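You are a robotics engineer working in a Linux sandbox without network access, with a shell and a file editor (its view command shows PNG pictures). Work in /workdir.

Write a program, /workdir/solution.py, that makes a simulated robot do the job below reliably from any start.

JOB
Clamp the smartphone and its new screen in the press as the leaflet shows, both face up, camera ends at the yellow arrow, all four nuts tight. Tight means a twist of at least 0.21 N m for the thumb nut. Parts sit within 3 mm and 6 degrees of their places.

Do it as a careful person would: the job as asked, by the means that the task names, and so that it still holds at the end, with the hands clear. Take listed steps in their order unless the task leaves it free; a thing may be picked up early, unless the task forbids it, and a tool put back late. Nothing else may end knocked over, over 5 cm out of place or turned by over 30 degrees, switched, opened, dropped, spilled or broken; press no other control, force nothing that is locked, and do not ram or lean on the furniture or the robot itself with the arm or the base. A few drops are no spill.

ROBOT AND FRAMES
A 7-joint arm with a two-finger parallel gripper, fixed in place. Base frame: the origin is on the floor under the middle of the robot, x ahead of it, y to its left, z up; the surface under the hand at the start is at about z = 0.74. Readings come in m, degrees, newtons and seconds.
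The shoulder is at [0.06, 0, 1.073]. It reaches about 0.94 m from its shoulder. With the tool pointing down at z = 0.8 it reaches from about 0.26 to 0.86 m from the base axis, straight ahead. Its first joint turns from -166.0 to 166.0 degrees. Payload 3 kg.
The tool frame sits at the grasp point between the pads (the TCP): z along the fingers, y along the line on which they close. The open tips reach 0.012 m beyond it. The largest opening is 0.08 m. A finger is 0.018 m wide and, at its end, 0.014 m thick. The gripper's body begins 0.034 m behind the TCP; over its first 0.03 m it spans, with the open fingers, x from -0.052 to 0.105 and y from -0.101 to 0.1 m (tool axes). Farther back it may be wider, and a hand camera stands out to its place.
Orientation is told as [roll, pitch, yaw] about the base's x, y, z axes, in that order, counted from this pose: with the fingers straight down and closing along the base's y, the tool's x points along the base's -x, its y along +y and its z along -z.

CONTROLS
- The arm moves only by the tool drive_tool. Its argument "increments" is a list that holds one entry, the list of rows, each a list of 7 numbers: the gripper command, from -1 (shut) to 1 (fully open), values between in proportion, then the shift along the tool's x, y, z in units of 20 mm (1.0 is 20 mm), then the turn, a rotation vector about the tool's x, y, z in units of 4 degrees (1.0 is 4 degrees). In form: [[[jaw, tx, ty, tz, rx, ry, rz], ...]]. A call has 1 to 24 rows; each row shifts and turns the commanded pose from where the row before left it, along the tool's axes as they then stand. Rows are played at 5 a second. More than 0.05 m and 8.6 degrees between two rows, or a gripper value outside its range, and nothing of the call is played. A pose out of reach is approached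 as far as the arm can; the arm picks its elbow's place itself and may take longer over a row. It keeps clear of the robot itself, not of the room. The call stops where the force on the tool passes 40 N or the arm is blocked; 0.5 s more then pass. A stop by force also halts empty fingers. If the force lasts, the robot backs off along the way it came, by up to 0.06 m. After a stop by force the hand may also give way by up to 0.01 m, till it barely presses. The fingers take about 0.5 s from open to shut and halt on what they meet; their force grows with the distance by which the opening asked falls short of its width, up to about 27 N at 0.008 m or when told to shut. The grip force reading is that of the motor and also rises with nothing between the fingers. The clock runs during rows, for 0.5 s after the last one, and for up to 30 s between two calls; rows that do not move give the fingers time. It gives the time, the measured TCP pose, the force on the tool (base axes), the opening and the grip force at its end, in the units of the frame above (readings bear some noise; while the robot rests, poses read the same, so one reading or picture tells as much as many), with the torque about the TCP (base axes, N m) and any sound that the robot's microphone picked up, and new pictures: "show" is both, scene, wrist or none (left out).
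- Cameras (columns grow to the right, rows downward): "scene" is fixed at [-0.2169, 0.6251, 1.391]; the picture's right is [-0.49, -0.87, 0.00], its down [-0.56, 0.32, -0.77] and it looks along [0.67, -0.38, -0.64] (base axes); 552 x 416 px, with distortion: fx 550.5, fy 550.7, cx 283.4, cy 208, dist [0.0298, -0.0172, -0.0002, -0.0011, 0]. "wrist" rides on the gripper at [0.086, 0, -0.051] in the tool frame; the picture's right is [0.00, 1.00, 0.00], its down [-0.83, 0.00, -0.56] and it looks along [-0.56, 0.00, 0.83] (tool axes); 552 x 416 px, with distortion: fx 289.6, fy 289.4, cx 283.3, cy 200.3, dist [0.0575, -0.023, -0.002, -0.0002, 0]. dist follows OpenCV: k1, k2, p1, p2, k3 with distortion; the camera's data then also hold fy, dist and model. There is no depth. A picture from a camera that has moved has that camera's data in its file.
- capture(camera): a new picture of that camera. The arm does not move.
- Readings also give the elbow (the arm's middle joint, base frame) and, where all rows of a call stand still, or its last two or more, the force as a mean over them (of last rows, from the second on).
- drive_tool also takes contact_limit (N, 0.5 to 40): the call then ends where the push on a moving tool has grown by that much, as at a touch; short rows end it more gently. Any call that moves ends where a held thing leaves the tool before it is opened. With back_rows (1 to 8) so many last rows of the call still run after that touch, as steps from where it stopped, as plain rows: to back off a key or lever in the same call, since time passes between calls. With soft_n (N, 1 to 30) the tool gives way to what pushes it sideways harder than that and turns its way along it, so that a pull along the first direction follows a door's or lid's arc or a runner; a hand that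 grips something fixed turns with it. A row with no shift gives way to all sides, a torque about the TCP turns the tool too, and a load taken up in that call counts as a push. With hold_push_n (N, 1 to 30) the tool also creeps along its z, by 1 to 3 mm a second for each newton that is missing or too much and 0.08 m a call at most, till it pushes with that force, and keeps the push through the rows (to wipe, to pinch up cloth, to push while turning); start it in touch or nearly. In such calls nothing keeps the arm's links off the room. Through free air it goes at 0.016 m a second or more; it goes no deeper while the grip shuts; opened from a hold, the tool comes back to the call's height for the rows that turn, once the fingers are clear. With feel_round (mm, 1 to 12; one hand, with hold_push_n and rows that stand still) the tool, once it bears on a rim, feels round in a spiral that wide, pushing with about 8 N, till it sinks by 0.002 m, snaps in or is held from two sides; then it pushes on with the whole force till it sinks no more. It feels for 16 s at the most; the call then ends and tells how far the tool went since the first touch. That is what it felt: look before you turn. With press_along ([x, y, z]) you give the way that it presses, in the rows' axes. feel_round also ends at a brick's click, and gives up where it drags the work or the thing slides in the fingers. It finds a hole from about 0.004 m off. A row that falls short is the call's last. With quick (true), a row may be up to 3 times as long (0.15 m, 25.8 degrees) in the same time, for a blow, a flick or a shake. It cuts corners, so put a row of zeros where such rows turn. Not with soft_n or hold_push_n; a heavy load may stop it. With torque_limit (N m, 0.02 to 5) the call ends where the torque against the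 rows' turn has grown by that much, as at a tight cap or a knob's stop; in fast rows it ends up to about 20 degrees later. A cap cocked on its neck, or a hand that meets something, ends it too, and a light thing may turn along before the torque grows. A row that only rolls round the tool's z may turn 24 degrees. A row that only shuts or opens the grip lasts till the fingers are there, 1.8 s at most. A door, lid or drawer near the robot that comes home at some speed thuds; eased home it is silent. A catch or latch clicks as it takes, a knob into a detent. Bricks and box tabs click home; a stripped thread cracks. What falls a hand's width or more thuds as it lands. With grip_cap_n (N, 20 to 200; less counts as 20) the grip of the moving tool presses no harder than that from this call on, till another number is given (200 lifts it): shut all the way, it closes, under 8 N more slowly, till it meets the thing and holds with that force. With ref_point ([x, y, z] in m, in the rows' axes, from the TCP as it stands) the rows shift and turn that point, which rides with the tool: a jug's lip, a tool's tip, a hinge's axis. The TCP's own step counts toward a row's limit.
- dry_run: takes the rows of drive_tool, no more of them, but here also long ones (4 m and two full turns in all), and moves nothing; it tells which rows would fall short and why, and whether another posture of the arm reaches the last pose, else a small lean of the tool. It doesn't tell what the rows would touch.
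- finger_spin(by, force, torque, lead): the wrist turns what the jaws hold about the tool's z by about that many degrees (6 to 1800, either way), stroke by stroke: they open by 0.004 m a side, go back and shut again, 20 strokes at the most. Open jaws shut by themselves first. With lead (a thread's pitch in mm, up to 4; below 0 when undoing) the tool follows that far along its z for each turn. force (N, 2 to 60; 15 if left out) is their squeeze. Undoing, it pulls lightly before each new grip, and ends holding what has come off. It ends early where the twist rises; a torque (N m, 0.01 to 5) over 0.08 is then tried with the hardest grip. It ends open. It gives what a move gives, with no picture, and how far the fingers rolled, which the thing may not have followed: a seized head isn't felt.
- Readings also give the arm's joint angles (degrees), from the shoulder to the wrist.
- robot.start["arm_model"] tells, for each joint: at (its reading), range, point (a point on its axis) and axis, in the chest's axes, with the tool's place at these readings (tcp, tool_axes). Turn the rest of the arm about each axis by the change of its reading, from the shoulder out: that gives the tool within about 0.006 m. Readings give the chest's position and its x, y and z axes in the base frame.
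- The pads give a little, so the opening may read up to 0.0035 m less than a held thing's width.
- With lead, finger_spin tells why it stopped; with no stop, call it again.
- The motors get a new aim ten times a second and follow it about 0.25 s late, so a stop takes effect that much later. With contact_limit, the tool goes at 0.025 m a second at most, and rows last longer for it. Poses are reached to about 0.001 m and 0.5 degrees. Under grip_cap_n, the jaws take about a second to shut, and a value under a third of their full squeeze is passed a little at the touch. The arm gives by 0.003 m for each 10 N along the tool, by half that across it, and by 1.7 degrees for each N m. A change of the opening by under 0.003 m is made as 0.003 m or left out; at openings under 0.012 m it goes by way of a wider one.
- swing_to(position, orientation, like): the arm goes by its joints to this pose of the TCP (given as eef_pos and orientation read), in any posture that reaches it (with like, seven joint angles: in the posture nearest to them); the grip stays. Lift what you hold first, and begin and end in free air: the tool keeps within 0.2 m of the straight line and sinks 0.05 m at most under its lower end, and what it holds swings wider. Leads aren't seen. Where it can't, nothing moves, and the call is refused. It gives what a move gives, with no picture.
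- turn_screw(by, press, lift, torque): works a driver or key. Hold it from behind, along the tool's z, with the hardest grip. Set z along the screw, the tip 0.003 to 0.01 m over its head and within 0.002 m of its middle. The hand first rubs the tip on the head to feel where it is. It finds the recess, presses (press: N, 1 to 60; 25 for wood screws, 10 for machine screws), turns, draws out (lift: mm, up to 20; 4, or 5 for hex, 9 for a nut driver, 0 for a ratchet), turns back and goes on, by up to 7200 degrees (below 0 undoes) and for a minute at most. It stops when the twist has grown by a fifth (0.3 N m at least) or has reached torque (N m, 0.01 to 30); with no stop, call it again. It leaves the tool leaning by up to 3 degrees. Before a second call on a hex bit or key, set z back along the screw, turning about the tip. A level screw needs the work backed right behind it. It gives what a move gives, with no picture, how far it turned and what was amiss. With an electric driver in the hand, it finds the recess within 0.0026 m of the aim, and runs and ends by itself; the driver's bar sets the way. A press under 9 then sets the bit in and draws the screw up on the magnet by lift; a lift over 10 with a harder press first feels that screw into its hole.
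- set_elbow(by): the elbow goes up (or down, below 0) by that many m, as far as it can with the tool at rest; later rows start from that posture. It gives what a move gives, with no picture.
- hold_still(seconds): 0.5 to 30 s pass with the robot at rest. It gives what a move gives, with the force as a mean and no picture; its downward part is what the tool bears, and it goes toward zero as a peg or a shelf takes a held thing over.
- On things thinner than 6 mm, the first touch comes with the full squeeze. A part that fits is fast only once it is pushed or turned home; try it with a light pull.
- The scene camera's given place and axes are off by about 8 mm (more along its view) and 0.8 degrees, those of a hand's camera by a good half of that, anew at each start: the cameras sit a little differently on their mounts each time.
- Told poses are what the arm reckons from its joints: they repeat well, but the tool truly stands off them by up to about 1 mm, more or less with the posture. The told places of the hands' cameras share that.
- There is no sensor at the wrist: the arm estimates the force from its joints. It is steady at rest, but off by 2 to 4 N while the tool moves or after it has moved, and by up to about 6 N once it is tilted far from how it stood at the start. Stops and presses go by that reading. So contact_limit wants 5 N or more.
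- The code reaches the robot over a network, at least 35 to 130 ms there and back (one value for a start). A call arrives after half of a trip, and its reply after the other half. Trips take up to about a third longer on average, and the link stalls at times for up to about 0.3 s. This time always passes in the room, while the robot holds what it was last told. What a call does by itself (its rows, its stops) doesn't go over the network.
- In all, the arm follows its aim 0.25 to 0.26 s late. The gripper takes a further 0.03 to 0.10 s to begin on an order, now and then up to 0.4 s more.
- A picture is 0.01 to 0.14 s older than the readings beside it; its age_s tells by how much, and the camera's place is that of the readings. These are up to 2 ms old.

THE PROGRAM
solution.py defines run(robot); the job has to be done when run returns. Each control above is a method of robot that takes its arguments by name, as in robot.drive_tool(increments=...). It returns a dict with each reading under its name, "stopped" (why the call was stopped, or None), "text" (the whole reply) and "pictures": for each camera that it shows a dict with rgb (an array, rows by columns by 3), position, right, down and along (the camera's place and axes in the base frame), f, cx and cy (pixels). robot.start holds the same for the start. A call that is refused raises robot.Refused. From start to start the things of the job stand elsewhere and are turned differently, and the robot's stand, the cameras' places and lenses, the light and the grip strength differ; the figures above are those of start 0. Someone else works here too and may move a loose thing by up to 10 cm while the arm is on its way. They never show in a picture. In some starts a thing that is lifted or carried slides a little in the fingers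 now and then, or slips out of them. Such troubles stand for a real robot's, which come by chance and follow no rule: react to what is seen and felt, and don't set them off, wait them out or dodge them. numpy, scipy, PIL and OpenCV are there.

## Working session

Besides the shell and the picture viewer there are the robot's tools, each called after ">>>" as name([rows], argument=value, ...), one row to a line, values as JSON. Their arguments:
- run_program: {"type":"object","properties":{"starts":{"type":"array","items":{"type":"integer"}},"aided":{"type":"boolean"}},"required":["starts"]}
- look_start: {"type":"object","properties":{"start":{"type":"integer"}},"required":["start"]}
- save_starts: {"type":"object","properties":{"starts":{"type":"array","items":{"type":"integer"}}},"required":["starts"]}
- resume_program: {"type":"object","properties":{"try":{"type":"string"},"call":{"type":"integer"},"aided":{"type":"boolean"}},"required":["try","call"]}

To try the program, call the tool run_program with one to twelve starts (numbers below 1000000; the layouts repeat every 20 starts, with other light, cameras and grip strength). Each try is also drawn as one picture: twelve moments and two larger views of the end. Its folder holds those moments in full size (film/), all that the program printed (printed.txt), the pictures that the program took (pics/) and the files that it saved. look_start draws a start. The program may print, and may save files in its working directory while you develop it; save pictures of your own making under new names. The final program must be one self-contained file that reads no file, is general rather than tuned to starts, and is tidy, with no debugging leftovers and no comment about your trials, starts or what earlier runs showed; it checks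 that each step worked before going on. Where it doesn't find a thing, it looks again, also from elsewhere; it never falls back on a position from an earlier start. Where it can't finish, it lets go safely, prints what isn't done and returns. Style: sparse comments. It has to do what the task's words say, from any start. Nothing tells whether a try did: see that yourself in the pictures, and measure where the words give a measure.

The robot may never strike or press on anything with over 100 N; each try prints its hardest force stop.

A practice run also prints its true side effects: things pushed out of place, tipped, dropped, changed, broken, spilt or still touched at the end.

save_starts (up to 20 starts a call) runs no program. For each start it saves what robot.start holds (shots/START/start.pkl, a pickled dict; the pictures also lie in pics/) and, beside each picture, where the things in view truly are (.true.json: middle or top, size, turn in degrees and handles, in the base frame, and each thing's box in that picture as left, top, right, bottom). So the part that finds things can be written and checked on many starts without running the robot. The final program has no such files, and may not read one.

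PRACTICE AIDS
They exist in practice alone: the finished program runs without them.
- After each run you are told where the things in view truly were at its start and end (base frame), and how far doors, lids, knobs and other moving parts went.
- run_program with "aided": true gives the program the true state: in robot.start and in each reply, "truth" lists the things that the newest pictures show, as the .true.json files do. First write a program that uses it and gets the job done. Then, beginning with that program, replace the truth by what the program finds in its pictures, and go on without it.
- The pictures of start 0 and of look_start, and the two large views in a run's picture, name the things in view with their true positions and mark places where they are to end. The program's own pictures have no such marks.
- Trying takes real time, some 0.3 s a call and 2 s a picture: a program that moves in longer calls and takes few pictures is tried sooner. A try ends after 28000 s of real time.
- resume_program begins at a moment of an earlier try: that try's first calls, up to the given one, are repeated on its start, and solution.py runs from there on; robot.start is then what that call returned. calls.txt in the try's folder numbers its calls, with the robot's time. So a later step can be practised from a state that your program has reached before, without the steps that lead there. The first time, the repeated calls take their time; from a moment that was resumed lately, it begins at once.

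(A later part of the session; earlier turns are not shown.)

```bash
cd /workdir && ls && wc -l src/* && cat src/f_grips.py
```

```text
__pycache__
ba.py
build.sh
crop.py
dev.py
dims.py
ed.py
lib0.py
mont.py
off.py
pics
rec.py
runs
shots
solution.py
src
start0
t1.py
t10.py
t11.py
t12.py
t13.py
t2.py
t3.py
t4.py
t5.py
t6.py
t7.py
t8.py
t9.py
tri.py
tz.py
v
x_dev.py
x_peek.py
x_probe.py
x_quick.py
x_res.py
x_spin.py
x_survey.py
  115 src/a_geom.py
  180 src/b_models.py
  251 src/c_vision.py
  143 src/d_terrain.py
  125 src/e_arm.py
  235 src/f_grips.py
  449 src/g_job.py
 1498 total


# ---------------------------------------------------------------- the job, and ways to hold its parts

class Part:
    def __init__(self, kind, T):
        self.kind, self.shape, self.pose = kind, SHAPES[kind], T
        self.name = kind.split(" on ")[0]


class Seat:
    """A part's place in the press (mm). Its guides begin at the height entry; it may come to rest slack too high."""

    def __init__(self, kind, x, y, z, entry, yaw=0, slack=0):
        self.kind, self.shape = kind, SHAPES[kind]
        self.pose, self.depth, self.slack = pose(np.array([x, y, z]) * MM, yaw), entry - z * MM, slack * MM
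        self.done = False


def leaflet_steps():
    sheets = zip(SHEETS, (0, 4, 11, 13, 17))
    return ([Seat("fence", -72, 0, 0, PIN_TOP), Seat("fence", 72, 0, 0, PIN_TOP, 180)]
            + [Seat(kind, 0, 0, z, SHAPES["fence"].height) for kind, z in sheets]
            + [Seat("bar", x, 0, 25, STUD_TOP) for x in (-38, 38)]
            + [Seat("washer", x, y, 35, STUD_TOP) for x, y in STUDS]
            + [Seat("nut", x, y, 37, STUD_TOP, slack=8) for x, y in STUDS])


class Hold:
    """The ways to grip a kind of part, plainest first, as tool poses in its frame.

    In mm: its width, the fingertips' heights over its underside, and how far off its middle they may be.
    """

    def __init__(self, width, tips, yaws, span=0, roll=8, pitches=range(-30, 31, 5), gaps=(6, 3.5, 1.5)):
        self.width, self.yaws = width * MM, yaws
        alongs = np.linspace(-span, span, 2 * round(span / 6) + 1)
        options = np.meshgrid(yaws, alongs, pitches, np.arange(-roll, roll + 1, 2), gaps, tips)
        yaw, along, pitch, roll, gap, tip = np.reshape(options, (6, -1))
        cost = np.abs(along) / 12 + np.abs(pitch) / 5 + np.abs(roll) / 1.5 + (6 - gap) ** 2 / 5 + (tip - tips[0]) / 3
        height = tip - width / 2 * np.abs(np.sin(np.radians(roll)))
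        poses = backed(tool_pose((heading(yaw) * along[:, None] + UP * height[:, None]) * MM, yaw, pitch, roll), TIPS)
        order = np.argsort(cost, kind="stable")
        self.poses, self.costs, self.openings = poses[order], cost[order], (width + 2 * gap[order]) * MM


SHEETS = ("red pad", "phone", "screen", "green pad", "block")
ROUND = np.arange(0, 360, 15)
HOLDS = {
    "fence": Hold(19, (5, 12), (90, 270), 18),
    "red pad": Hold(59, (-1,), (0, 180), 48),
    "phone": Hold(59, (0,), (0, 180), 48),
    "screen": Hold(59, (-2,), (0, 180), 48),
    "green pad": Hold(59, (-1,), (0, 180), 48),
    "block": Hold(59, (0,), (0, 180), 48),
    "bar": Hold(22, (1.5,), (90, 270), 54, 14),
    "washer": Hold(18, (-3,), ROUND, roll=0),
    "nut": Hold(28, (2.5,), ROUND),
    "fence on its ears": Hold(20, (17, 24), (90, 270), 30),
    "fence on its back": Hold(20, (4, 10), (90, 270), 30),
    "bar on its edge": Hold(10, (12,), (90, 270), 48),
}
# How a fallen part is held to turn it over, and by how many degrees about its length it is turned before it is let go.
BY_ITS_ENDS = Hold(76, (10,), (0, 180), roll=0, pitches=range(-50, 51, 5), gaps=(2,))
RIGHTING = {"fence on its ears": (BY_ITS_ENDS, 65), "fence on its back": (BY_ITS_ENDS, 65),
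            "bar on its edge": (HOLDS["bar on its edge"], 35)}
RESTS = {**dict.fromkeys((*SHEETS, "washer"), 11 * MM), "nut": 2 * MM}
SPREAD = 0.03

Grip = namedtuple("Grip", "cost pose width opening bite target")


class Planner:
    """Chooses grips, shoves and ways that are in reach and keep the hand off everything else."""

    RING = np.array([(-180, 0, 0), (-150, -110, 0), (-50, -110, 0), (50, -110, 0), (150, -110, 0),
                     (180, 0, 0), (140, 95, 0), (40, 95, 0), (-40, 95, 0), (-140, 95, 0)]) * MM

    def __init__(self, arm, terrain, press):
        self.arm, self.terrain, self.press = arm, terrain, press

    def free(self, poses):
        return (self.arm.spare_reach(poses) > 0) & (self.terrain.clearance(poses, HAND, 3) > 3 * MM)

    def roomy(self, T):
        return self.terrain.clearance(T, np.vstack([HAND, finger_points(0.06)]), 10) > 0.015

    def strain(self, poses):
        return np.maximum(np.abs(self.arm.twist(poses)) - 90, 0) / 30

    def can_place(self, poses, width):
        return self.free(poses) & (self.terrain.clearance(poses, finger_points(width + 0.006), 1) > -0.01)

    def plan(self, part, seat, rests, most=None):
        """A grip that takes a part to its seat; failing a good one, to a place from where that will go better."""
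        hold = HOLDS[part.kind]
        if part.kind in RIGHTING:
            spots = self.spots(part.shape)
            return self.righting(part, spots, most) or self.grip(
                part, hold, [T for T in spots if self.righting(Part(part.kind, T), [T])], most)
        direct = self.grip(part, hold, [self.press @ seat.pose], most)
        if direct and direct.cost < 8:
            return direct
        relay = self.grip(part, hold, rests if part.kind in SHEETS else self.spots(part.shape), most)
        return relay if relay and (not direct or relay.cost + 4 < direct.cost) else direct

    def spots(self, shape):
        places = [pose(xyz, yaw_of(self.press) + yaw) for xyz in self.terrain.bare_spots() for yaw in (0, 45, 90, 135)]
        return [T for T in places if self.terrain.clearance(T, shape.rim, 20) > -MM]

    def righting(self, part, spots, most=None):
        hold, angle = RIGHTING[part.kind]
        turned = pose(rot=spin([0, np.radians(angle), 0]))
        turned[:3, 3] = -apply(turned, middle(part.shape, np.eye(4))) * [1, 0, 0] - UP * apply(turned, part.shape.rim)[:, 2].min()
        grips = (self.grip(part, hold, [raised(T @ flip @ turned, rise) for T in spots for flip in (pose(), pose(yaw=180))], most)
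                 for rise in (0, 0.01, 0.02))
        return next(filter(None, grips), None)

    def grip(self, part, hold, targets, most=None):
        """The plainest grip by which a part can be taken where it lies and set down at one of the targets."""
        best = None
        targets = [T @ pose(yaw=turn) for T in targets for turn in range(0, 360, part.shape.period or 30)]
        for first in range(0, most or len(hold.poses), 400) if targets else ():
            if best and best.cost <= hold.costs[first]:
                break
            for opening in np.unique(hold.openings):
                index = first + np.flatnonzero(hold.openings[first:first + 400] == opening)
                best = min(filter(None, [best, *self.grips(part, hold, targets, index, opening)]), key=lambda g: g.cost, default=None)
        return best

    def grips(self, part, hold, targets, index, opening):
        shape, arm = part.shape, self.arm
        at = part.pose @ hold.poses[index]
        fingers = np.vstack([finger_points(opening), finger_points(hold.width - MM)])
        lift = np.maximum(0, 0.6 * MM - self.terrain.clearance(at, fingers, 1))
        at = raised(at, lift)
        local = inv(part.pose) @ at
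        bite = shape.face - (local[:, 2] @ [0, 0, TIPS, 1] + np.abs(local[:, 2, 1]) * hold.width / 2)
        cost = hold.costs[index] + lift / 0.002 + self.strain(at) + np.maximum(0, 3.5 - bite / MM) * 3
        keep = np.flatnonzero(bite > np.clip(0.4 * shape.face - MM, 0.3 * MM, 4 * MM))
        keep = keep[self.free(at[keep])]
        for back in (0.015, 0.035):
            near = backed(at[keep], back)
            keep = keep[self.free(near) & (self.terrain.clearance(near, fingers, 1) > 0)]
        for target in targets if len(keep) else ():
            to = target @ local[keep]
            total = cost[keep] + self.strain(to) + np.abs(arm.twist(to) - arm.twist(at[keep])) / 200
            total += np.abs(arm.twist(at[keep]) - arm.twist(arm.aim)) / 300
            fine = np.flatnonzero(self.can_place(to, hold.width))
            if len(fine):
                k = fine[total[fine].argmin()]
                yield Grip(total[k], local[keep[k]], hold.width, opening, bite[keep[k]], target)

    def touches(self, part):
        """Tool poses that push a sheet by an edge, with the ways that they push, or that drag another part by its top."""
        shape, sheet = part.shape, part.kind in SHEETS
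        yaws = (0, 90, 180, 270) if sheet else np.add(HOLDS[part.kind].yaws, 90)
        yaw, pitch, side = np.reshape(np.meshgrid(yaws, (0, -10, 10, -20, 20, -30, 30), (-1, 1) if sheet else 0), (3, -1))
        ways = heading(yaw) * side[:, None]
        tips = ways * ((ways @ shape.rim.T).min(1) - 0.009)[:, None]
        tips[:, 2] = (0 if sheet else shape.face) + 0.009 * np.abs(np.sin(np.radians(pitch))) + 1.5 * MM * sheet
        return backed(tool_pose(tips, yaw, pitch), TIPS), ways, np.abs(pitch) / 5

    def shove(self, part, seat):
        """Tool poses that slide a part towards the nearest place where it can be gripped."""
        shape, terrain, start = part.shape, self.terrain, levelled(part.pose)
        touches, ways, costs = self.touches(part)
        firsts = touches.copy()
        firsts[:, :3, 3] -= 0.005 * ways
        fingers = finger_points(SPREAD * bool(shape.period))
        steps = [(i, j, 0) for i, j in product((-1, 0, 1), repeat=2)] + [(0, 0, -1), (0, 0, 1)] * bool(shape.period)
        queue, seen = [(0, (0, 0, 0), [], costs)], {(0, 0, 0)}
        while queue and len(seen) < 4000:
            length, node, path, costs = heappop(queue)
            T = start @ pose([node[0] / 100, node[1] / 100, 0], 10 * node[2])
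            rim = apply(T, shape.rim)
            if path and not ((terrain.under(rim, 2) < T[2, 3] + 2.5 * MM) & terrain.top[terrain.cells(rim)]).all():
                continue
            poses = T @ (touches if path else firsts)
            costs = np.where(self.free(poses) & (terrain.clearance(poses, fingers, 1) > 0), costs, np.inf)
            if costs.min() == np.inf:
                continue
            if path and all(self.grip(Part(part.kind, nudged(T, share * offset(T, path[-1]))), HOLDS[part.kind],
                                      [T if part.kind in RIGHTING else self.press @ seat.pose], 800) for share in (0, -0.25, 0.25)):
                k = (costs + self.strain(poses)).argmin()
                return np.array([start @ firsts[k], *((path + [T])[1:14] @ touches[k])])
            for step in steps:
                after, fits = tuple(np.add(node, step)), ~ways.any(1) | (norm(ways - step) < 0.1)
                if after not in seen and fits.any():
                    seen.add(after)
                    heappush(queue, (length + norm(step), after, path + [T], np.where(fits, costs, np.inf)))
        return None

    def way(self, goal, load=None):
        """Legs to goal that clear everything. A load is taken by the way that keeps it lowest, lest it fall."""
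        start = self.arm.aim
        ring = list(apply(self.press, self.RING))
        pairs = list(zip(ring, ring[1:] + ring[:1]))
        best = None
        for vias in [[], [(start[:3, 3] + goal[:3, 3]) / 2], *([p] for p in ring), *pairs, *(p[::-1] for p in pairs)]:
            corners = np.array([start[:3, 3], *vias, goal[:3, 3]])
            run = np.r_[0, np.cumsum(norm(np.diff(corners[:, :2], axis=0)) + 1e-6)]
            plans = [(corners, run / run[-1])]
            if vias:
                plans += [(corners, np.minimum(run / run[-2], 1)),
                          (np.insert(corners, 1, corners[1], 0), np.r_[0, 0, np.ones(len(vias) + 1)])]
            for corners, shares in plans:
                cost, poses = self.traverse(start, goal, corners, shares, load)
                if not best or cost < best[0]:
                    best = cost, poses
            if load is None and best[1][:, 2, 3].max() < max(start[2, 3], goal[2, 3]) + 0.08 and best[0] < 1e4:
                break
        return best[1][0], best[1], goal

    def traverse(self, start, goal, corners, shares, load):
        """Close poses through corners, with these shares of the turn done at them, just over the terrain."""
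        turn = strides(self.arm.between(start, goal, np.linspace(0, 1, 9)))[1].sum()
        steps = np.maximum(norm(np.diff(corners[:, :2], axis=0)) / 0.005, np.diff(shares) * turn / 1.4)
        marks = np.r_[0, np.cumsum(np.ceil(steps + 1e-6))]
        index = np.arange(marks[-1] + 1)
        poses = self.arm.between(start, goal, np.interp(index, marks, shares))
        poses[:, :3, 3] = np.c_[np.interp(index, marks, corners[:, 0]), np.interp(index, marks, corners[:, 1]), 0 * index]
        low = np.vstack([finger_points(self.arm.opening), *([] if load is None else [load])])
        need = 0.009 - np.minimum(self.terrain.clearance(poses, HAND, 3), self.terrain.clearance(poses, low, 6))
        need = np.maximum(need, self.terrain.level + 0.022 - (low @ poses[:, 2, :3].T).min(0))
        if load is None:
            need = np.maximum(need, np.linspace(start[2, 3], goal[2, 3], len(index)))
        need[[0, -1]] = np.maximum(need[[0, -1]], [start[2, 3], goal[2, 3]])
        poses[:, 2, 3] = (need - 0.008 * np.maximum(np.abs(index - index[:, None]) - 2, 0)).max(1)
        cost = len(index) + np.abs(np.diff(np.r_[start[2, 3], poses[:, 2, 3], goal[2, 3]])).sum() / 0.005
        if load is not None:
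            points = load @ np.swapaxes(poses[:, :3, :3], 1, 2) + poses[:, None, :3, 3]
            heights = np.array([points[..., 2].min(1), self.terrain.under(points, 6).max(1)]) - self.terrain.level
            cost += ((heights / [[0.04], [0.025]]) ** 2).sum()
        return cost + 1e4 * (self.arm.spare_reach(poses).min() < -0.002), poses
```

```bash
cd /workdir && cat src/g_job.py
```

```text
# ---------------------------------------------------------------- keeping track of the bench

class Trouble(Exception):
    """A step didn't go as it should."""


class Bench:
    """Finds the press and the loose parts, and takes the hand around among them."""

    def __init__(self, robot, seats):
        self.robot, self.arm, self.seats = robot, Arm(robot), seats
        self.press = self.planner = None
        self.loose, self.bumps, self.ghosts = [], [], []

    def travel(self, goal, load=None):
        legs = self.planner.way(goal, load) if self.planner else [goal]
        if not self.arm.go(*legs, step=0.038 if load is None else 0.025):
            raise Trouble(f"the arm stopped on its way ({self.arm.stopped})")

    def look_from(self, target, yaw, slant, distance):
        """A picture of target, from the free viewpoint in reach that is nearest to the wanted one."""
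        arm = self.arm
        changes = sorted(product((0, 25, -25, 50, -50, 90, -90, 180), (0, 10, 20, 30, -10, -20), (0, 0.04, 0.08)),
                         key=lambda c: abs(c[0]) / 40 + abs(c[1]) / 10 + c[2] / 0.03)
        for turn, lean, farther in changes:
            T = arm.viewpoint(target, yaw + turn, slant + lean, distance + farther)
            if arm.spare_reach(T) > 0.015 and (not self.planner or self.planner.roomy(T)):
                try:
                    self.travel(T)
                except Trouble as trouble:
                    log("view", trouble)  # DEV
                    pass
                break
        return arm.look()

    def look_over(self, x, y, turn, slant, distance, z=-PLATE):
        return self.look_from(apply(self.press, [x, y, z]), yaw_of(self.press) + turn, slant, distance)

    def find_press(self):
        scene = View(self.robot.start["pictures"]["scene"])
        centre = scene.on_level(scene.centre, BENCH_HEIGHT + PLATE)
        outwards = self.arm.bearing(pose(centre))
        for aside, turn, distance in ((0, 0, 0.5), (0.15, 20, 0.42), (-0.15, -20, 0.42), (0, 40, 0.36)):
            target = centre + aside * heading(outwards + 90)
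            view = self.look_from(target, outwards + turn, 0, distance)
            fits = [Fit(PRESS, T, [view], sigmas(5, 6, 0.5, 3)) for T in search(PRESS, view, pose(target), (0.3, 0.3))]
            for fit in distinct(fits, 0.05):
                if self.gauge_press(fit):
                    return
        raise Trouble("the press wasn't found")

    def gauge_press(self, first):
        """Looks at the press from all round, which also gives the camera's true seat."""
        fits, self.press, self.arm.mount = [first], first.pose, np.eye(4)
        for turn, slant, distance in ((90, 5, 0.32), (20, 30, 0.2), (90, 45, 0.2), (180, 45, 0.24), (180, 10, 0.22)):
            view = self.look_over(0, 0, turn, slant, distance, 0.02)
            fit = Fit(PRESS, self.press, [view], sigmas(4, 5, 0.6, 1), reach=9)
            log("cal", fit)  # DEV
            if fit.good:
                fits.append(fit)
                self.arm.mount, self.press = calibrate(fits, self.press)
        return len(fits) > 3

    def fitted(self):
        return [Part(s.kind, self.press @ s.pose) for s in self.seats if s.done]

    def others(self, part=None):
        return [p for p in self.loose + self.fitted() if p is not part]

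    def set_apart(self, part=None):
        """From now on, plans treat everything but this part as in the way."""
        self.planner.terrain.update(self.others(part), self.bumps)

    def blockers(self, point, parts):
        near = [p for p in parts if norm(p.pose[:2, 3] - point[:2]) < p.shape.radius + 0.1]
        return solids(PRESS, self.press) + [b for p in near for b in solids(p.shape, p.pose, -0.5 * MM)]

    def plausible(self, fit):
        shape, local = fit.shape, inv(self.press) @ fit.pose
        x, y, z = middle(shape, local)
        within = -0.52 < x < 0.38 and -0.3 < y < 0.18 and z < 0.075
        if not (within and fit.good and fit.support > 0.65 and fit.shown > 0.6 and tilt_of(fit.pose) < 45):
            return False
        corners = apply(local, np.c_[shape.outline, 0 * shape.outline[:, 0]])
        if (corners[:, 2] + PLATE * (np.abs(corners[:, :2]) > [0.108, 0.062]).any(1)).min() < -0.009 - 0.008 * (shape.radius < 0.02):
            return False
        taken = self.fitted() + self.ghosts * int(fit.support < 0.85)
        if any(p.shape is shape and norm(p.pose[:2, 3] - fit.pose[:2, 3]) < 0.012 for p in taken):
            return False
        view = fit.views[0]
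        rgb = view.sample(view.project(apply(fit.pose, shape.rim * (1 + 0.014 / norm(shape.rim))[:, None])))
        return self.in_press(fit.pose) or (painted("wood", rgb) | painted("blue", rgb)).mean() > 0.3

    def in_press(self, T):
        return (np.abs(apply(inv(self.press), T[:3, 3])[:2]) < [0.135, 0.09]).all()

    def detect(self, kind, view, height, half):
        shape = SHAPES[kind]
        level = self.press @ pose([0, 0, height + shape.face])
        level[:3, 3] = view.on_level(view.centre, level[2, 3])
        blockers = solids(PRESS, self.press)
        fits = [best_fit(shape, T, view, blockers, sigmas(4, 4, 3, 4), 4) for T in search(shape, view, level, half, most=8)]
        return [fit for fit in fits if self.plausible(fit)]

    def survey(self, name=None, effort=0):
        """Finds all loose parts anew. The named one may lie anywhere and anyhow; effort adds more looks for it."""
        turn = 90 + (0, 25, -25)[effort]
        wide = [self.look_over(x, 0, 90, 0, 0.5) for x in (-0.05, -0.18)]
        views = [self.look_over(x, -0.05, turn, 0, 0.36) for x in (-0.3, 0.17)]
        wanted = Counter(seat.kind for seat in self.seats if not seat.done)
        found = {kind: [fit for view in views for fit in self.detect(kind, view, RESTS.get(kind, 0) - PLATE, (0.3, 0.25))]
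                 for kind in wanted}
        if name:
            looks = [(view, (0,), (0.3, 0.25)) for view in views]
            looks.append((self.look_over(0, 0, turn, 10 + 10 * effort, 0.26), np.arange(0, 0.07, 0.015), (0.15, 0.12)))
            for x, y in ((0.22, 0.03), (0.2, -0.15), (0, -0.15), (-0.25, -0.15), (-0.25, 0.03)) if effort else ():
                looks.append((self.look_over(x, y, turn, 15, 0.25), (0, 0.015), (0.2, 0.16)))
            for kind, (view, heights, half) in product((k for k in SHAPES if k.startswith(name)), looks):
                found[name] += [fit for height in heights for fit in self.detect(kind, view, height - PLATE, half)]
        self.loose = []
        for kind, fits in found.items():
            fits = distinct(fits, 0.014)
            for fit in fits: log("found", KINDS[fit.shape], fit)  # DEV
            self.loose += [Part(KINDS[f.shape], levelled(f.pose) if tilt_of(f.pose) < 6 else f.pose) for f in fits[:wanted[kind]]]
        self.planner = Planner(self.arm, Terrain(self.press, wide + views, self.others()), self.press)
        return sum(part.name == name for part in self.loose) == wanted[name]

    def spot(self, part, view):
        """The part in a close picture, near where it is thought to lie."""
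        shape, blockers = part.shape, self.blockers(part.pose[:3, 3], self.others(part))
        level = part.pose @ pose([0, 0, shape.face])
        guesses = [part.pose] + search(shape, view, level, (0.012, 0.012), blockers, 2)
        fits = [best_fit(shape, T, view, blockers, sigmas(6, 4, 2, 3), 9) for T in guesses]
        return max((fit for fit in fits if fit.good and fit.shown > 0.4), key=lambda f: f.support, default=None)

    def pinpoint(self, part, tool=None):
        """Measures a part from two places: on the way to a grip (a tool pose in its frame), or else from over it."""
        shape, T, views = part.shape, part.pose, []
        blockers = self.blockers(T[:3, 3], self.others(part))
        self.set_apart()
        for back, slant in ((0.1, 10), (0.04, 40)):
            if tool is None:
                views.append(self.look_from(middle(shape, T), yaw_of(self.press) + 90, slant, 0.2))
            else:
                self.travel(backed(pose(T[:3, 3], rot=part.pose[:3, :3]) @ tool, back))
                views.append(self.arm.look())
            fit = self.spot(part, views[0]) if len(views) == 1 else Fit(shape, T, views, sigmas(4, 4, 3, 2), blockers, 9)
            log("look", fit)  # DEV
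            if not (fit and fit.good):
                self.ghosts.append(part)
                raise Trouble(f"the {part.kind} isn't where it was")
            T = fit.pose if shape.period else fit.pose @ pose(yaw=yaw_of(part.pose) - yaw_of(fit.pose))
        part.pose = levelled(T) if tilt_of(T) < (1.5 if shape.period else 4) else T
        self.set_apart(part)


# ---------------------------------------------------------------- doing the job

class Job(Bench):
    def __init__(self, robot):
        super().__init__(robot, leaflet_steps())
        self.held, self.width, self.rests = None, 0.0, []

    def choose(self, seat):
        """The loose part to take next, and its grip if it has one. What lies in the press has to go first."""
        options = []
        for part in [p for p in self.loose if p.name == seat.kind]:
            self.set_apart(part)
            options.append((part, self.planner.plan(part, seat, self.rests)))
        if not options:
            raise Trouble(f"no {seat.kind} was found")
        return min(options, key=lambda o: (not self.in_press(o[0].pose), o[1].cost if o[1] else np.inf))

    def shove(self, part, seat):
        """Slides a part that can't be gripped where it lies: a sheet by its edge, others under the fingertips."""
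        arm, poses = self.arm, self.planner.shove(part, seat)
        if poses is None:
            raise Trouble(f"the {part.name} lies where the hand can't get at it")
        log("shove", apply(inv(self.press), poses[[0, -1], :3, 3]).ravel() * 1e3, tilt_of(poses[0]))  # DEV
        pressing = part.kind not in SHEETS
        arm.set_jaw(SPREAD * bool(part.shape.period))
        self.set_apart()
        self.travel(raised(poses[0], 0.025))
        arm.settle(arm.aim, 0.5 * MM)
        arm.feel_to(raised(arm.aim, -0.025 - 2 * MM * pressing), 0.005)
        if arm.pose[2, 3] < poses[0, 2, 3] + 0.003:
            path = np.vstack([poses[[0, 0]], *(arm.between(a, b, [0.25, 0.5, 0.75, 1]) for a, b in zip(poses, poses[1:]))])
            path[:, :3, 3] += arm.aim[:3, 3] - poses[0, :3, 3]
            options = dict(hold_push_n=6, press_along=(-poses[0, 2, :3]).tolist()) if pressing else dict(contact_limit=10)
            arm.play(path, **options)
            arm.adopt(arm.reply)
            moved = raised(arm.pose, poses[0, 2, 3] - arm.pose[2, 3]) @ inv(poses[0])
            part.pose = moved @ part.pose
        arm.go(raised(arm.aim, 0.04))

    def pick(self, part, grip):
        arm, goal, self.width = self.arm, part.pose @ grip.pose, grip.width
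        arm.set_jaw(grip.opening)
        near = backed(goal, 0.03)
        if norm(offset(near, arm.aim)[3:]) > 0.05 or norm(near[:3, 3] - arm.aim[:3, 3]) > 0.02:
            self.set_apart()
            self.travel(near)
            self.set_apart(part)
        arm.go(backed(goal, 0.02))
        arm.settle(backed(goal, 0.02), 0.5 * MM)
        touch = 2.5 * MM * (grip.bite < 2.5 * MM)
        arm.feel_to(raised(arm.aim @ pose([0, 0, 0.02]), -touch))
        log("down", arm.stopped and arm.stopped[:40], offset(arm.pose, goal) * 1e3)  # DEV
        if arm.pose[2, 3] - goal[2, 3] > max(2 * MM, grip.bite / 2):
            tips = finger_points(grip.opening)
            self.bumps.append(apply(arm.pose, tips[tips[:, 2] > TIPS - MM]))
            arm.go(near)
            raise Trouble(f"the fingers met something beside the {part.kind}")
        if touch:
            arm.go(raised(arm.aim, arm.pose[2, 3] - arm.aim[2, 3] + 0.2 * MM))
        arm.squeeze(grip.width)
        log("shut", arm.opening, arm.reply["grasp_force"], offset(arm.pose, goal) * 1e3)  # DEV
        if abs(arm.opening - grip.width + MM) > 0.003:
            arm.open_to(grip.opening)
            arm.go(near)
            raise Trouble(f"the {part.kind} wasn't gripped")
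        self.held = inv(arm.pose) @ part.pose
        self.gauge_held(part, arm.look())

    def gauge_held(self, part, view):
        """Measures how the part sits in the fingers."""
        arm, shape = self.arm, part.shape
        if arm.opening < self.width - 0.005:
            raise Trouble(f"the {part.kind} slipped out")
        fit = Fit(shape, arm.pose @ self.held, [view], sigmas(2, 0.7, 1.5, 2), reach=9)
        log("held", fit, arm.opening, offset(inv(arm.pose) @ fit.pose, self.held) * 1e3)  # DEV
        if fit.support < 0.72:
            slides = [pose([x, 0, z], rot=spin([0, pitch, 0])) @ self.held for x, z, pitch in
                      product(np.arange(-2, 3) * 0.005, np.arange(0, shape.height, 0.004), (-0.15, 0, 0.15))]
            other = max((Fit(shape, arm.pose @ T, [view], sigmas(4, 3, 8, 5), reach=9) for T in slides),
                        key=lambda f: f.support * np.sqrt(f.shown))
            log("slid", other, offset(inv(arm.pose) @ other.pose, self.held) * 1e3)  # DEV
            fit = other if other.support > fit.support + 0.05 else fit
        if fit.support < 0.5:
            raise Trouble(f"the {part.kind} isn't seen in the fingers")
        self.held = inv(arm.pose) @ fit.pose

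    def carry(self, part, T):
        """Takes the held part to T, with room under it for sliding down to the fingertips."""
        sag = max(0, part.shape.face - (inv(self.held) @ [0, 0, TIPS, 1])[2])
        self.travel(T @ inv(self.held), apply(self.held, part.shape.rim - sag * UP))

    def place(self, part, seat, target):
        """Lowers the held part into its seat and lets go; gives how far over the seat that was."""
        arm, width, target = self.arm, self.width, inv(self.press) @ target
        for _ in range(3):
            before = self.held
            self.carry(part, raised(self.press @ target, seat.depth + 0.015))
            view = arm.look()
            self.gauge_held(part, view)
            if norm(offset(self.held, before)[3:]) < 0.05:
                break
        blockers = [b for p in [Part(part.kind, arm.pose @ self.held)] + self.fitted() for b in solids(p.shape, p.pose, MM)]
        press = Fit(PRESS, self.press, [view], sigmas(0.7, 0.5, 0.1, 0.2), blockers)
        log("press", press, offset(press.pose, self.press) * 1e3)  # DEV
        goal = press.pose @ target @ inv(self.held)
        if not self.planner.can_place(raised(goal, 0.003), width):
            raise Trouble(f"the {part.kind} sits badly in the fingers")
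        arm.go(raised(goal, seat.depth + 0.003))
        arm.settle(raised(goal, seat.depth + 0.003))
        dip = -apply(inv(self.held), finger_points(width))[:, 2].min()
        bottom = goal[2, 3] + (dip + 0.7 * MM if dip > -0.5 * MM else -0.002)
        arm.feel_to(raised(arm.aim, bottom - arm.pose[2, 3]), 0.004)
        gap = arm.pose[2, 3] - goal[2, 3]
        log("set", gap, offset(arm.pose, goal) * 1e3, bool(arm.stopped))  # DEV
        if part.kind not in SHEETS and gap > seat.slack + max(dip, 0) + 0.002:
            arm.adopt(self.robot.drive_tool(increments=[[[arm.jaw, 0, 0, 0, 0, 0, 0]] * 5], hold_push_n=10, feel_round=3,
                                            press_along=(-arm.pose[2, :3]).tolist()))
            log("felt", arm.stopped, offset(arm.pose, goal) * 1e3)  # DEV
            arm.feel_to(raised(arm.aim, bottom - arm.pose[2, 3]), 0.004)
            gap = arm.pose[2, 3] - goal[2, 3]
            log("set again", gap, arm.opening)  # DEV
            if gap > seat.depth - 0.004:
                arm.go(raised(arm.aim, 0.012))
                raise Trouble(f"the {part.kind} doesn't go on")
        self.let_go(seat.depth + 0.06)
        return gap

    def let_go(self, rise):
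        self.arm.open_to(self.width + 0.008)
        self.held = None
        self.arm.go(raised(self.arm.aim, rise))

    def set_down(self, part, T):
        self.carry(part, raised(T, 0.015))
        self.gauge_held(part, self.arm.look())
        self.arm.feel_to(raised(T @ inv(self.held), -MM), 0.004)
        self.let_go(0.05)

    def put_back(self, part):
        """Sets a part that is still in the fingers down where it was taken."""
        if self.arm.opening > self.width - 0.005:
            try:
                self.carry(part, raised(part.pose, 0.015))
                self.arm.feel_to(raised(self.arm.aim, -0.02), 0.004)
            except Trouble:
                pass
        self.let_go(0.04)

    def is_seated(self, seat, looks):
        T = self.press @ seat.pose
        guess = raised(T, 0.75 * seat.slack)
        blockers = self.blockers(T[:3, 3], [])
        for turn in looks:
            view = self.arm.look() if turn is None else self.look_over(*seat.pose[:2, 3], turn, 15, 0.17, seat.pose[2, 3])
            fit = Fit(seat.shape, guess, [view], sigmas(2, 2, 2, 2), blockers)
            error = offset(fit.pose, T)
            log("seated", fit, error * 1e3)  # DEV
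            if (fit.support > 0.5 and fit.paint > 0.6 and norm(error[:2]) < 2.5 * MM and error[2] < seat.slack + 2.5 * MM
                    and np.degrees(norm(error[3:])) < (2 if seat.shape.period else 5)):
                return True
        return False

    def advance(self, part, grip, seat):
        """One move with a part. Gives how far over its seat it was let go, or None if it isn't there yet."""
        if norm(offset(part.pose, self.press @ seat.pose)[:3]) < 0.006 + seat.slack and self.is_seated(seat, (90,)):
            return 0.75 * seat.slack
        self.arm.set_jaw(max(HOLDS[part.kind].width + 0.012, 0.04))
        self.pinpoint(part, grip and grip.pose)
        grip = self.planner.plan(part, seat, self.rests)
        log("==", part.kind, grip and np.r_[grip.cost, grip.opening * 1e3, grip.bite * 1e3, tilt_of(grip.pose), grip.pose[:3, 3] * 1e3, apply(inv(self.press), grip.target[:3, 3]) * 1e3].round(1))  # DEV
        if not grip:
            return self.shove(part, seat)
        self.pick(part, grip)
        if part.kind in SHEETS and not self.in_press(part.pose) and tilt_of(part.pose) < 1 and grip.bite > 3.5 * MM:
            self.rests.append(part.pose)
        if norm(offset(grip.target, self.press @ seat.pose)[:3]) > MM:
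            self.set_down(part, grip.target)
            self.survey(seat.kind)
            return None
        gap = self.place(part, seat, grip.target)
        self.set_apart(part)
        if not self.is_seated(seat, (None, 90, 180)):
            raise Trouble(f"the {seat.kind} isn't in its place")
        return gap

    def install(self, seat):
        reason = "too many moves"
        for _ in range(12):
            part = None
            try:
                part, grip = self.choose(seat)
                gap = self.advance(part, grip, seat)
                if gap is not None:
                    seat.done = True
                    self.loose.remove(part)
                    self.set_apart()
                    return gap
            except (Trouble, self.robot.Refused) as trouble:
                log("TROUBLE", trouble)  # DEV
                reason = trouble
                if self.held is not None:
                    self.put_back(part)
                if not any(self.survey(seat.kind, effort) for effort in range(3)) and not part:
                    break
        raise Trouble(reason)

    # ------------------------------------------------------------ the nuts

    def reach_nut(self, seat, gap=0.0):
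        """Puts the open fingers round a nut, the wrist wound back for a long stroke."""
        arm = self.arm
        point = apply(self.press @ seat.pose, [0, 0, gap + 1.5 * MM + TIPS])
        T = tool_pose(point, arm.bearing(pose(point)) + 160)
        arm.set_jaw(HOLDS["nut"].width + 0.012)
        self.set_apart()
        arm.go(raised(arm.aim, max(0, T[2, 3] + 0.03 - arm.aim[2, 3])))
        self.travel(raised(T, 0.03))
        if arm.feel_to(T) > 0.004:
            raise Trouble("the fingers don't get round a nut")
        arm.settle(T, 0.5 * MM)

    def spin_nut(self, seat, degrees, gap=0.0):
        """Spins a nut on; gives False if it got hard to turn."""
        arm = self.arm
        self.reach_nut(seat, gap)
        while degrees > 30:
            arm.adopt(self.robot.finger_spin(by=min(degrees, 900), lead=THREAD / MM))
            log("spin", degrees, arm.reply["fingers rolled"], arm.stopped)  # DEV
            if arm.stopped:
                return False
            degrees -= max(arm.reply["fingers rolled"], 100)
        return True

    def pull_up(self, seat, idle):
        """Turns a nut slowly with the hardest grip and gives the twists read; idle collects those with open fingers."""
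        arm = self.arm

        def twists(count):
            for _ in range(count):
                arm.play([arm.aim @ pose(yaw=2.5), arm.aim @ pose(yaw=5)])
                yield arm.reply["torque"][2]

        self.reach_nut(seat)
        idle.extend(twists(5))
        arm.open_to(0)
        if abs(arm.opening - HOLDS["nut"].width) > 0.004:
            raise Trouble("a nut isn't on its stud")
        readings = list(twists(14))
        arm.open_to(HOLDS["nut"].width + 0.012)
        return readings

    def tighten(self):
        """Brings the nuts down evenly, then pulls them up crosswise until two rounds find them all tight."""
        nuts = slack = [seat for seat in self.seats if seat.kind == "nut"]
        for _ in range(3):
            slack = [seat for seat in slack if self.spin_nut(seat, 260)]
        firm = 0
        for _ in range(10):
            idle = []
            twists = np.array([self.pull_up(seat, idle) for seat in nuts]) - np.mean(idle)
            # The fingers slip over the flats of a tight nut: the twist that it holds is at the peaks.
            peaks = ((twists[:, 1:] + twists[:, :-1]) / 2).max(1)
            log("pull", np.mean(idle), twists.mean(1) * 100, peaks * 100)  # DEV
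            slack = [seat for seat, twist in zip(nuts, twists.mean(1)) if twist < SNUG]
            firm = 0 if slack else firm + 1
            if firm > 1 and peaks.min() > TIGHT:
                return peaks
            for seat in slack:
                self.spin_nut(seat, 150)
        raise Trouble(f"the nuts only take {np.round(peaks, 2)} N m")

    def run(self):
        try:
            self.find_press()
            self.survey()
            for seat in self.seats:
                gap = self.install(seat)
                if seat.kind == "nut":
                    # Stopping short of the washer keeps the bar level while the other nuts aren't on.
                    self.spin_nut(seat, (gap - 0.8 * MM) / THREAD * 360, gap)
            twists = self.tighten()
            print(f"Done: the press is assembled, and the nuts take {np.round(twists, 2)} N m.")
        except (Trouble, self.robot.Refused) as trouble:
            missing = [seat.kind for seat in self.seats if not seat.done]
            print(f"Not done: {', '.join(missing + ['tightening the nuts'])}. Reason: {trouble}.")
        self.arm.open_to(max(self.arm.opening, 0.04))
        self.arm.go(raised(self.arm.aim, max(0, BENCH_HEIGHT + 0.25 - self.arm.aim[2, 3])))


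def run(robot):
    Job(robot).run()
```

```bash
cd /workdir && cat src/a_geom.py src/b_models.py
```

```text
"""Assembles the screen press: fences, red pad, phone, screen, green pad, block, bars, washers, nuts."""
from collections import Counter, namedtuple
from heapq import heappop, heappush
from itertools import product

import cv2
import numpy as np
from scipy.ndimage import median_filter
from scipy.optimize import least_squares
from scipy.spatial.transform import Rotation

MM = 1e-3
UP = np.array([0.0, 0.0, 1.0])


# ---------------------------------------------------------------- poses (4 x 4, metres)

def pose(xyz=(0, 0, 0), yaw=0.0, rot=None):
    T = np.eye(4)
    T[:3, :3] = Rotation.from_euler("z", yaw, degrees=True).as_matrix() if rot is None else rot
    T[:3, 3] = xyz
    return T


def spin(rotvec):
    return Rotation.from_rotvec(rotvec).as_matrix()


def inv(T):
    return pose(-T[:3, :3].T @ T[:3, 3], rot=T[:3, :3].T)


def apply(T, points):
    return np.asarray(points, float) @ T[:3, :3].T + T[:3, 3]


def shifted(T, by):
    return pose(T[:3, 3] + by, rot=T[:3, :3])


def raised(T, by):
    T = T.copy()
    T[..., 2, 3] += by
    return T


def backed(T, by):
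    """T drawn back along its own z."""
    return T @ pose([0, 0, -by])


def nudged(T, step):
    """T shifted by step[:3] and turned about its own origin by step[3:], both in base axes."""
    return pose(T[:3, 3] + step[:3], rot=spin(step[3:]) @ T[:3, :3])


def offset(T, ref):
    """The step that nudges ref onto T."""
    return np.r_[T[:3, 3] - ref[:3, 3], Rotation.from_matrix(T[:3, :3] @ ref[:3, :3].T).as_rotvec()]


def yaw_of(T):
    return np.degrees(np.arctan2(T[..., 1, 0] - T[..., 0, 1], T[..., 0, 0] + T[..., 1, 1]))


def tilt_of(T):
    return np.degrees(np.arccos(min(1.0, abs(T[2, 2]))))


def levelled(T):
    return pose(T[:3, 3], yaw_of(T))


def heading(angle):
    return np.array([np.cos(np.radians(angle)), np.sin(np.radians(angle)), 0 * angle]).T


def wrap(angle, period=360.0):
    return (angle + period / 2) % period - period / 2


def norm(v):
    return np.linalg.norm(v, axis=-1)


def strides(poses):
    """The distances and the angles (degrees) from each pose to the next."""
    cosines = ((poses[1:, :3, :3] * poses[:-1, :3, :3]).sum((1, 2)) - 1) / 2
    return np.array([norm(np.diff(poses[:, :3, 3], axis=0)), np.degrees(np.arccos(np.clip(cosines, -1, 1)))])


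def sigmas(xy, z, tilt, yaw):
    """Spread of a pose, from mm and degrees."""
    return np.r_[np.array([xy, xy, z]) * MM, np.radians([tilt, tilt, yaw])]


DOWN = pose(rot=np.diag([-1.0, 1.0, -1.0]))


def tool_pose(xyz, yaw, pitch=0.0, roll=0.0):
    """One pose of the tool, or many if the angles are arrays."""
    angles = np.stack(np.broadcast_arrays(pitch, roll, yaw), -1)
    T = np.tile(np.eye(4), angles.shape[:-1] + (1, 1))
    T[..., :3, :3], T[..., :3, 3] = Rotation.from_euler("yxz", angles, degrees=True).as_matrix(), xyz
    return T @ DOWN


def tool_yaw(T):
    return yaw_of(T @ DOWN)


def read_pose(reading):
    rot = Rotation.from_euler("xyz", reading["orientation"], degrees=True).as_matrix()
    return pose(reading["eef_pos"], rot=rot) @ DOWN


# ---------------------------------------------------------------- shapes of the parts (mm, origin in the underside)

def circle(x, y, r, n=16):
    a = np.arange(n) * 2 * np.pi / n
    r = r / np.cos(np.pi / n)
    return np.c_[x + r * np.cos(a), y + r * np.sin(a)]


def rect(x0, x1, y0, y1, r=0.0):
    if not r:
        return np.array([[x0, y0], [x1, y0], [x1, y1], [x0, y1]], float)
    corners = [(x1 - r, y1 - r), (x0 + r, y1 - r), (x0 + r, y0 + r), (x1 - r, y0 + r)]
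    return np.array([(x + r * np.cos(a), y + r * np.sin(a)) for k, (x, y) in enumerate(corners)
                     for a in np.radians(90 * k + np.linspace(0, 90, 5))])


class Shape:
    """Points along a part's edges, the boxes that it fills and patches of its top with their paint."""

    def __init__(self, height, outline, period):
        self.height, self.outline, self.period = height * MM, outline * MM, period
        self.face = self.height
        self.radius = norm(self.outline).max()
        rim = np.vstack([a + (b - a) * t for a, b in zip(self.outline, np.roll(self.outline, 1, 0))
                         for t in np.arange(0, 1, 0.006 / norm(b - a))])
        self.rim = np.c_[rim, np.zeros(len(rim))]
        self.edges = np.zeros((0, 15))
        self.outlines = 0
        self.boxes, self.patches = [], {}

    def edge(self, polygon, z, step=3.0, bright=0, kind="top"):
        """An anticlockwise outline; bright is +1 or -1 where its inside is known to be lighter or darker."""
        for a, b in zip(polygon, np.roll(polygon, -1, 0)):
            length = norm(b - a)
            along = np.r_[(b - a) / length, 0]
            out = np.cross(along, UP)
            n = max(1, round(length / step))
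            face = out if kind == "foot" else UP
            side = 4 * self.outlines + round(np.arctan2(out[1], out[0]) / (np.pi / 2) + 0.01) % 4
            for t in (np.arange(n) + 0.5) / n:
                row = np.r_[np.r_[a + t * (b - a), z] * MM, along, out, face, bright, kind == "top", side]
                self.edges = np.vstack([self.edges, row])
        self.outlines += 1
        return self

    def box(self, x0, x1, y0, y1, z0, z1):
        self.boxes.append(np.array([[x0, y0, z0], [x1, y1, z1]]) * MM)
        return self

    def patch(self, paint, *rects):
        points = [(x, y, self.face / MM) for x0, x1, y0, y1 in rects
                  for x in np.linspace(x0, x1, 5) for y in np.linspace(y0, y1, 4)]
        self.patches[paint] = np.array(points) * MM
        return self


STUDS = [(-38, -50), (38, 50), (-38, 50), (38, -50)]
STUD_TOP, PIN_TOP, PLATE, THREAD = 56 * MM, 12 * MM, 16 * MM, 1.25 * MM
BENCH_HEIGHT = 0.74
SNUG, TIGHT = 0.09, 0.21


def press_shape():
    plate = rect(-111.7, 111.7, -65.7, 65.7)
    s = Shape(0, plate, 360).edge(plate, -0.55, 6).box(-112, 112, -66, 66, -16, -0.5)
    s.edge(np.array([[-103.2, 0], [-90.8, -12.6], [-90.8, 12.6]]), 0.7, 2, 1)
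    for x, y in STUDS:
        i, j = np.sign([x, y])
        s.edge(circle(106 * i, 60 * j, 3.3, 10), 1.2, 9, 1)
        s.edge(circle(x, y, 3.5, 10), 55.9, 9).box(x - 4.3, x + 4.3, y - 4.3, y + 4.3, 0, 55.7)
        s.edge(circle(72 * i, 22 * j, 1.1, 6), 12.3, 9, 1)
        s.box(72 * i - 3, 72 * i + 3, 22 * j - 3, 22 * j + 3, 0, 11.5)
    return s.patch("grey", (-60, 60, -30, 30)).patch("gold", (-96, -93, -3, 3))


def fence_shape():
    top = np.array([[-10, -38.1], [21.3, -38.1], [21.3, -32.1], [7, -32.1],
                    [7, 32.1], [21.3, 32.1], [21.3, 38.1], [-10, 38.1]])
    s = Shape(20, top, 360).edge(top, 20, 2.6)
    s.edges = s.edges[np.abs(s.edges[:, 0] - 7 * MM) > 0.1 * MM]
    s.edge(rect(-10, 21.3, -38.1, 38.1), 0.3, 5, kind="foot")
    s.edges = s.edges[(s.edges[:, 0] < 21 * MM) | (s.edges[:, 2] > 10 * MM)]
    s.box(-10, 8.5, -38, 38, 0, 20).box(8, 21.3, 30.5, 38, 0, 20).box(8, 21.3, -38, -30.5, 0, 20)
    for y in (-22, 22):
        s.edge(circle(0, y, 3.1, 12), 20, 9, -1)
    return s.patch("pale", (-6, 2, -14, 14), (-6, 2, 29, 34), (-6, 2, -34, -29))


def fallen_fence_shape(ears_up):
    outline, ears = rect(-10, 10, -38.1, 38.1), [rect(-10, 10, y, y + 6) for y in (-38.1, 32.1)]
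    s = Shape(31.3, outline, 180).box(-10, 10, -38, -32, 0, 31.3).box(-10, 10, 32, 38, 0, 31.3)
    if ears_up:
        s.face = 17 * MM
        s.edge(outline, 17, 2.6).edge(outline, 0.3, 5, kind="foot").box(-10, 10, -38, 38, 0, 17)
    else:
        s.edge(outline, 31.3, 2.6).box(-10, 10, -38, 38, 14.3, 31.3).edge(rect(-10, 10, -30, 30), 14.5, 5, kind="foot")
    for ear in ears:
        s.edge(ear, 31.3, 2.6) if ears_up else s.edge(ear, 0.3, 3, kind="foot")
    return s.patch("pale", (-6, 6, -22, 22))


def fallen_bar_shape():
    top = rect(-5, 5, -61.9, 61.9)
    s = Shape(22, top, 180).edge(top, 21.9).edge(top, 0.5, 6, kind="foot").box(-5, 5, -62, 62, 0, 22)
    return s.patch("blue", (-2, 2, -55, 55))


def bar_shape():
    top = rect(-10.9, 10.9, -61.9, 61.9)
    s = Shape(10, top, 180).edge(top, 10).edge(top, 0.5, 6, kind="foot").box(-11, 11, -62, 62, 0, 10)
    for y in (-50, 50):
        s.edge(circle(0, y, 4.75, 12), 10, 9, -1)
    return s.patch("blue", (-6, 6, -40, 40))


def sheet_shape(height, corner=6.0, period=180):
    top = rect(-62.2, 62.2, -29.7, 29.7, corner)
    s = Shape(height, top, period).edge(top, height, 4).box(-60, 60, -27.5, 27.5, 0, height)
    return s.edge(top, 0.3, 8, kind="foot") if height > 3 else s


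def phone_shape():
    s = sheet_shape(7, 8.2, 360).edge(rect(-23.9, 48.2, -25.7, 9.4), 6.7, 4, -1)
    s.edge(rect(-53.6, 50.1, 10.9, 24.7), 6.7, 5).edge(circle(-52.9, -15.1, 4.45, 12), 6.7, 9, -1)
    return s.patch("green", (0, 45, 14, 21)).patch("grey", (-18, 42, -22, -18), (-18, 42, 3, 6))


def screen_shape():
    s = sheet_shape(2, 8.2, 360).edge(rect(-49.8, 49.8, -26.3, 26.3), 2, 4, -1)
    s.edge(circle(-55.2, -15, 2.25, 12), 2, 9, -1).edge(rect(-56.1, -54.3, -6.3, 6.3), 2, 1.5, -1)
    return s.patch("pale", (53, 59, -18, 18), (-59, -53, 11, 21))


def ring_shape(height, outer, inner, paint):
    s = Shape(height, circle(0, 0, outer), 0).edge(circle(0, 0, outer, 32), height, 9)
    s.edge(circle(0, 0, inner, 16), height, 9, -1)
    s.box(-0.9 * outer, 0.9 * outer, -0.45 * outer, 0.45 * outer, 0, height)
    s.box(-0.45 * outer, 0.45 * outer, -0.9 * outer, 0.9 * outer, 0, height)
    s.box(-0.7 * outer, 0.7 * outer, -0.7 * outer, 0.7 * outer, 0, height)
    if height > 3:
        s.edge(circle(0, 0, outer, 20), 0.3, 9, kind="foot")
    s.patches[paint] = np.c_[circle(0, 0, (outer + inner) / 2), np.full(16, height)] * MM
    return s


FACE = (-55, 55, -22, 22)
PRESS = press_shape()
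SHAPES = {
    "fence": fence_shape(),
    "red pad": sheet_shape(4).patch("red", FACE),
    "phone": phone_shape(),
    "screen": screen_shape(),
    "green pad": sheet_shape(4).patch("green", FACE),
    "block": sheet_shape(8).patch("even", FACE),
    "bar": bar_shape(),
    "washer": ring_shape(2, 9.15, 4.25, "pale"),
    "nut": ring_shape(14, 14.1, 4.05, "gold"),
    "fence on its ears": fallen_fence_shape(False),
    "fence on its back": fallen_fence_shape(True),
    "bar on its edge": fallen_bar_shape(),
}
KINDS = {shape: kind for kind, shape in SHAPES.items()}


def painted(paint, rgb):
    r, g, b = np.moveaxis(rgb + 4, -1, 0)
    most, least = rgb.max(-1) + 4, rgb.min(-1) + 4
    if paint == "even":
        return (least > 0.68 * most) & (most > 65) & (np.abs(np.log(most / np.median(most))) < 0.45)
    return {
        "red": (r > 1.5 * g) & (r > 1.5 * b),
        "green": (g > 1.15 * r) & (g > 1.1 * b),
        "blue": (b > 1.25 * r) & (b > 1.1 * g),
        "gold": (r > 1.9 * b) & (g > 1.6 * b) & (r > 0.95 * g) | (g > 235) & (b < 0.8 * g),
        "pale": (least > 0.62 * most) & (most > 65),
        "grey": least > 0.62 * most,
        "wood": (r > 1.02 * g) & (r < 1.5 * g) & (r > 1.25 * b) & (r < 2.6 * b),
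    }[paint]
```

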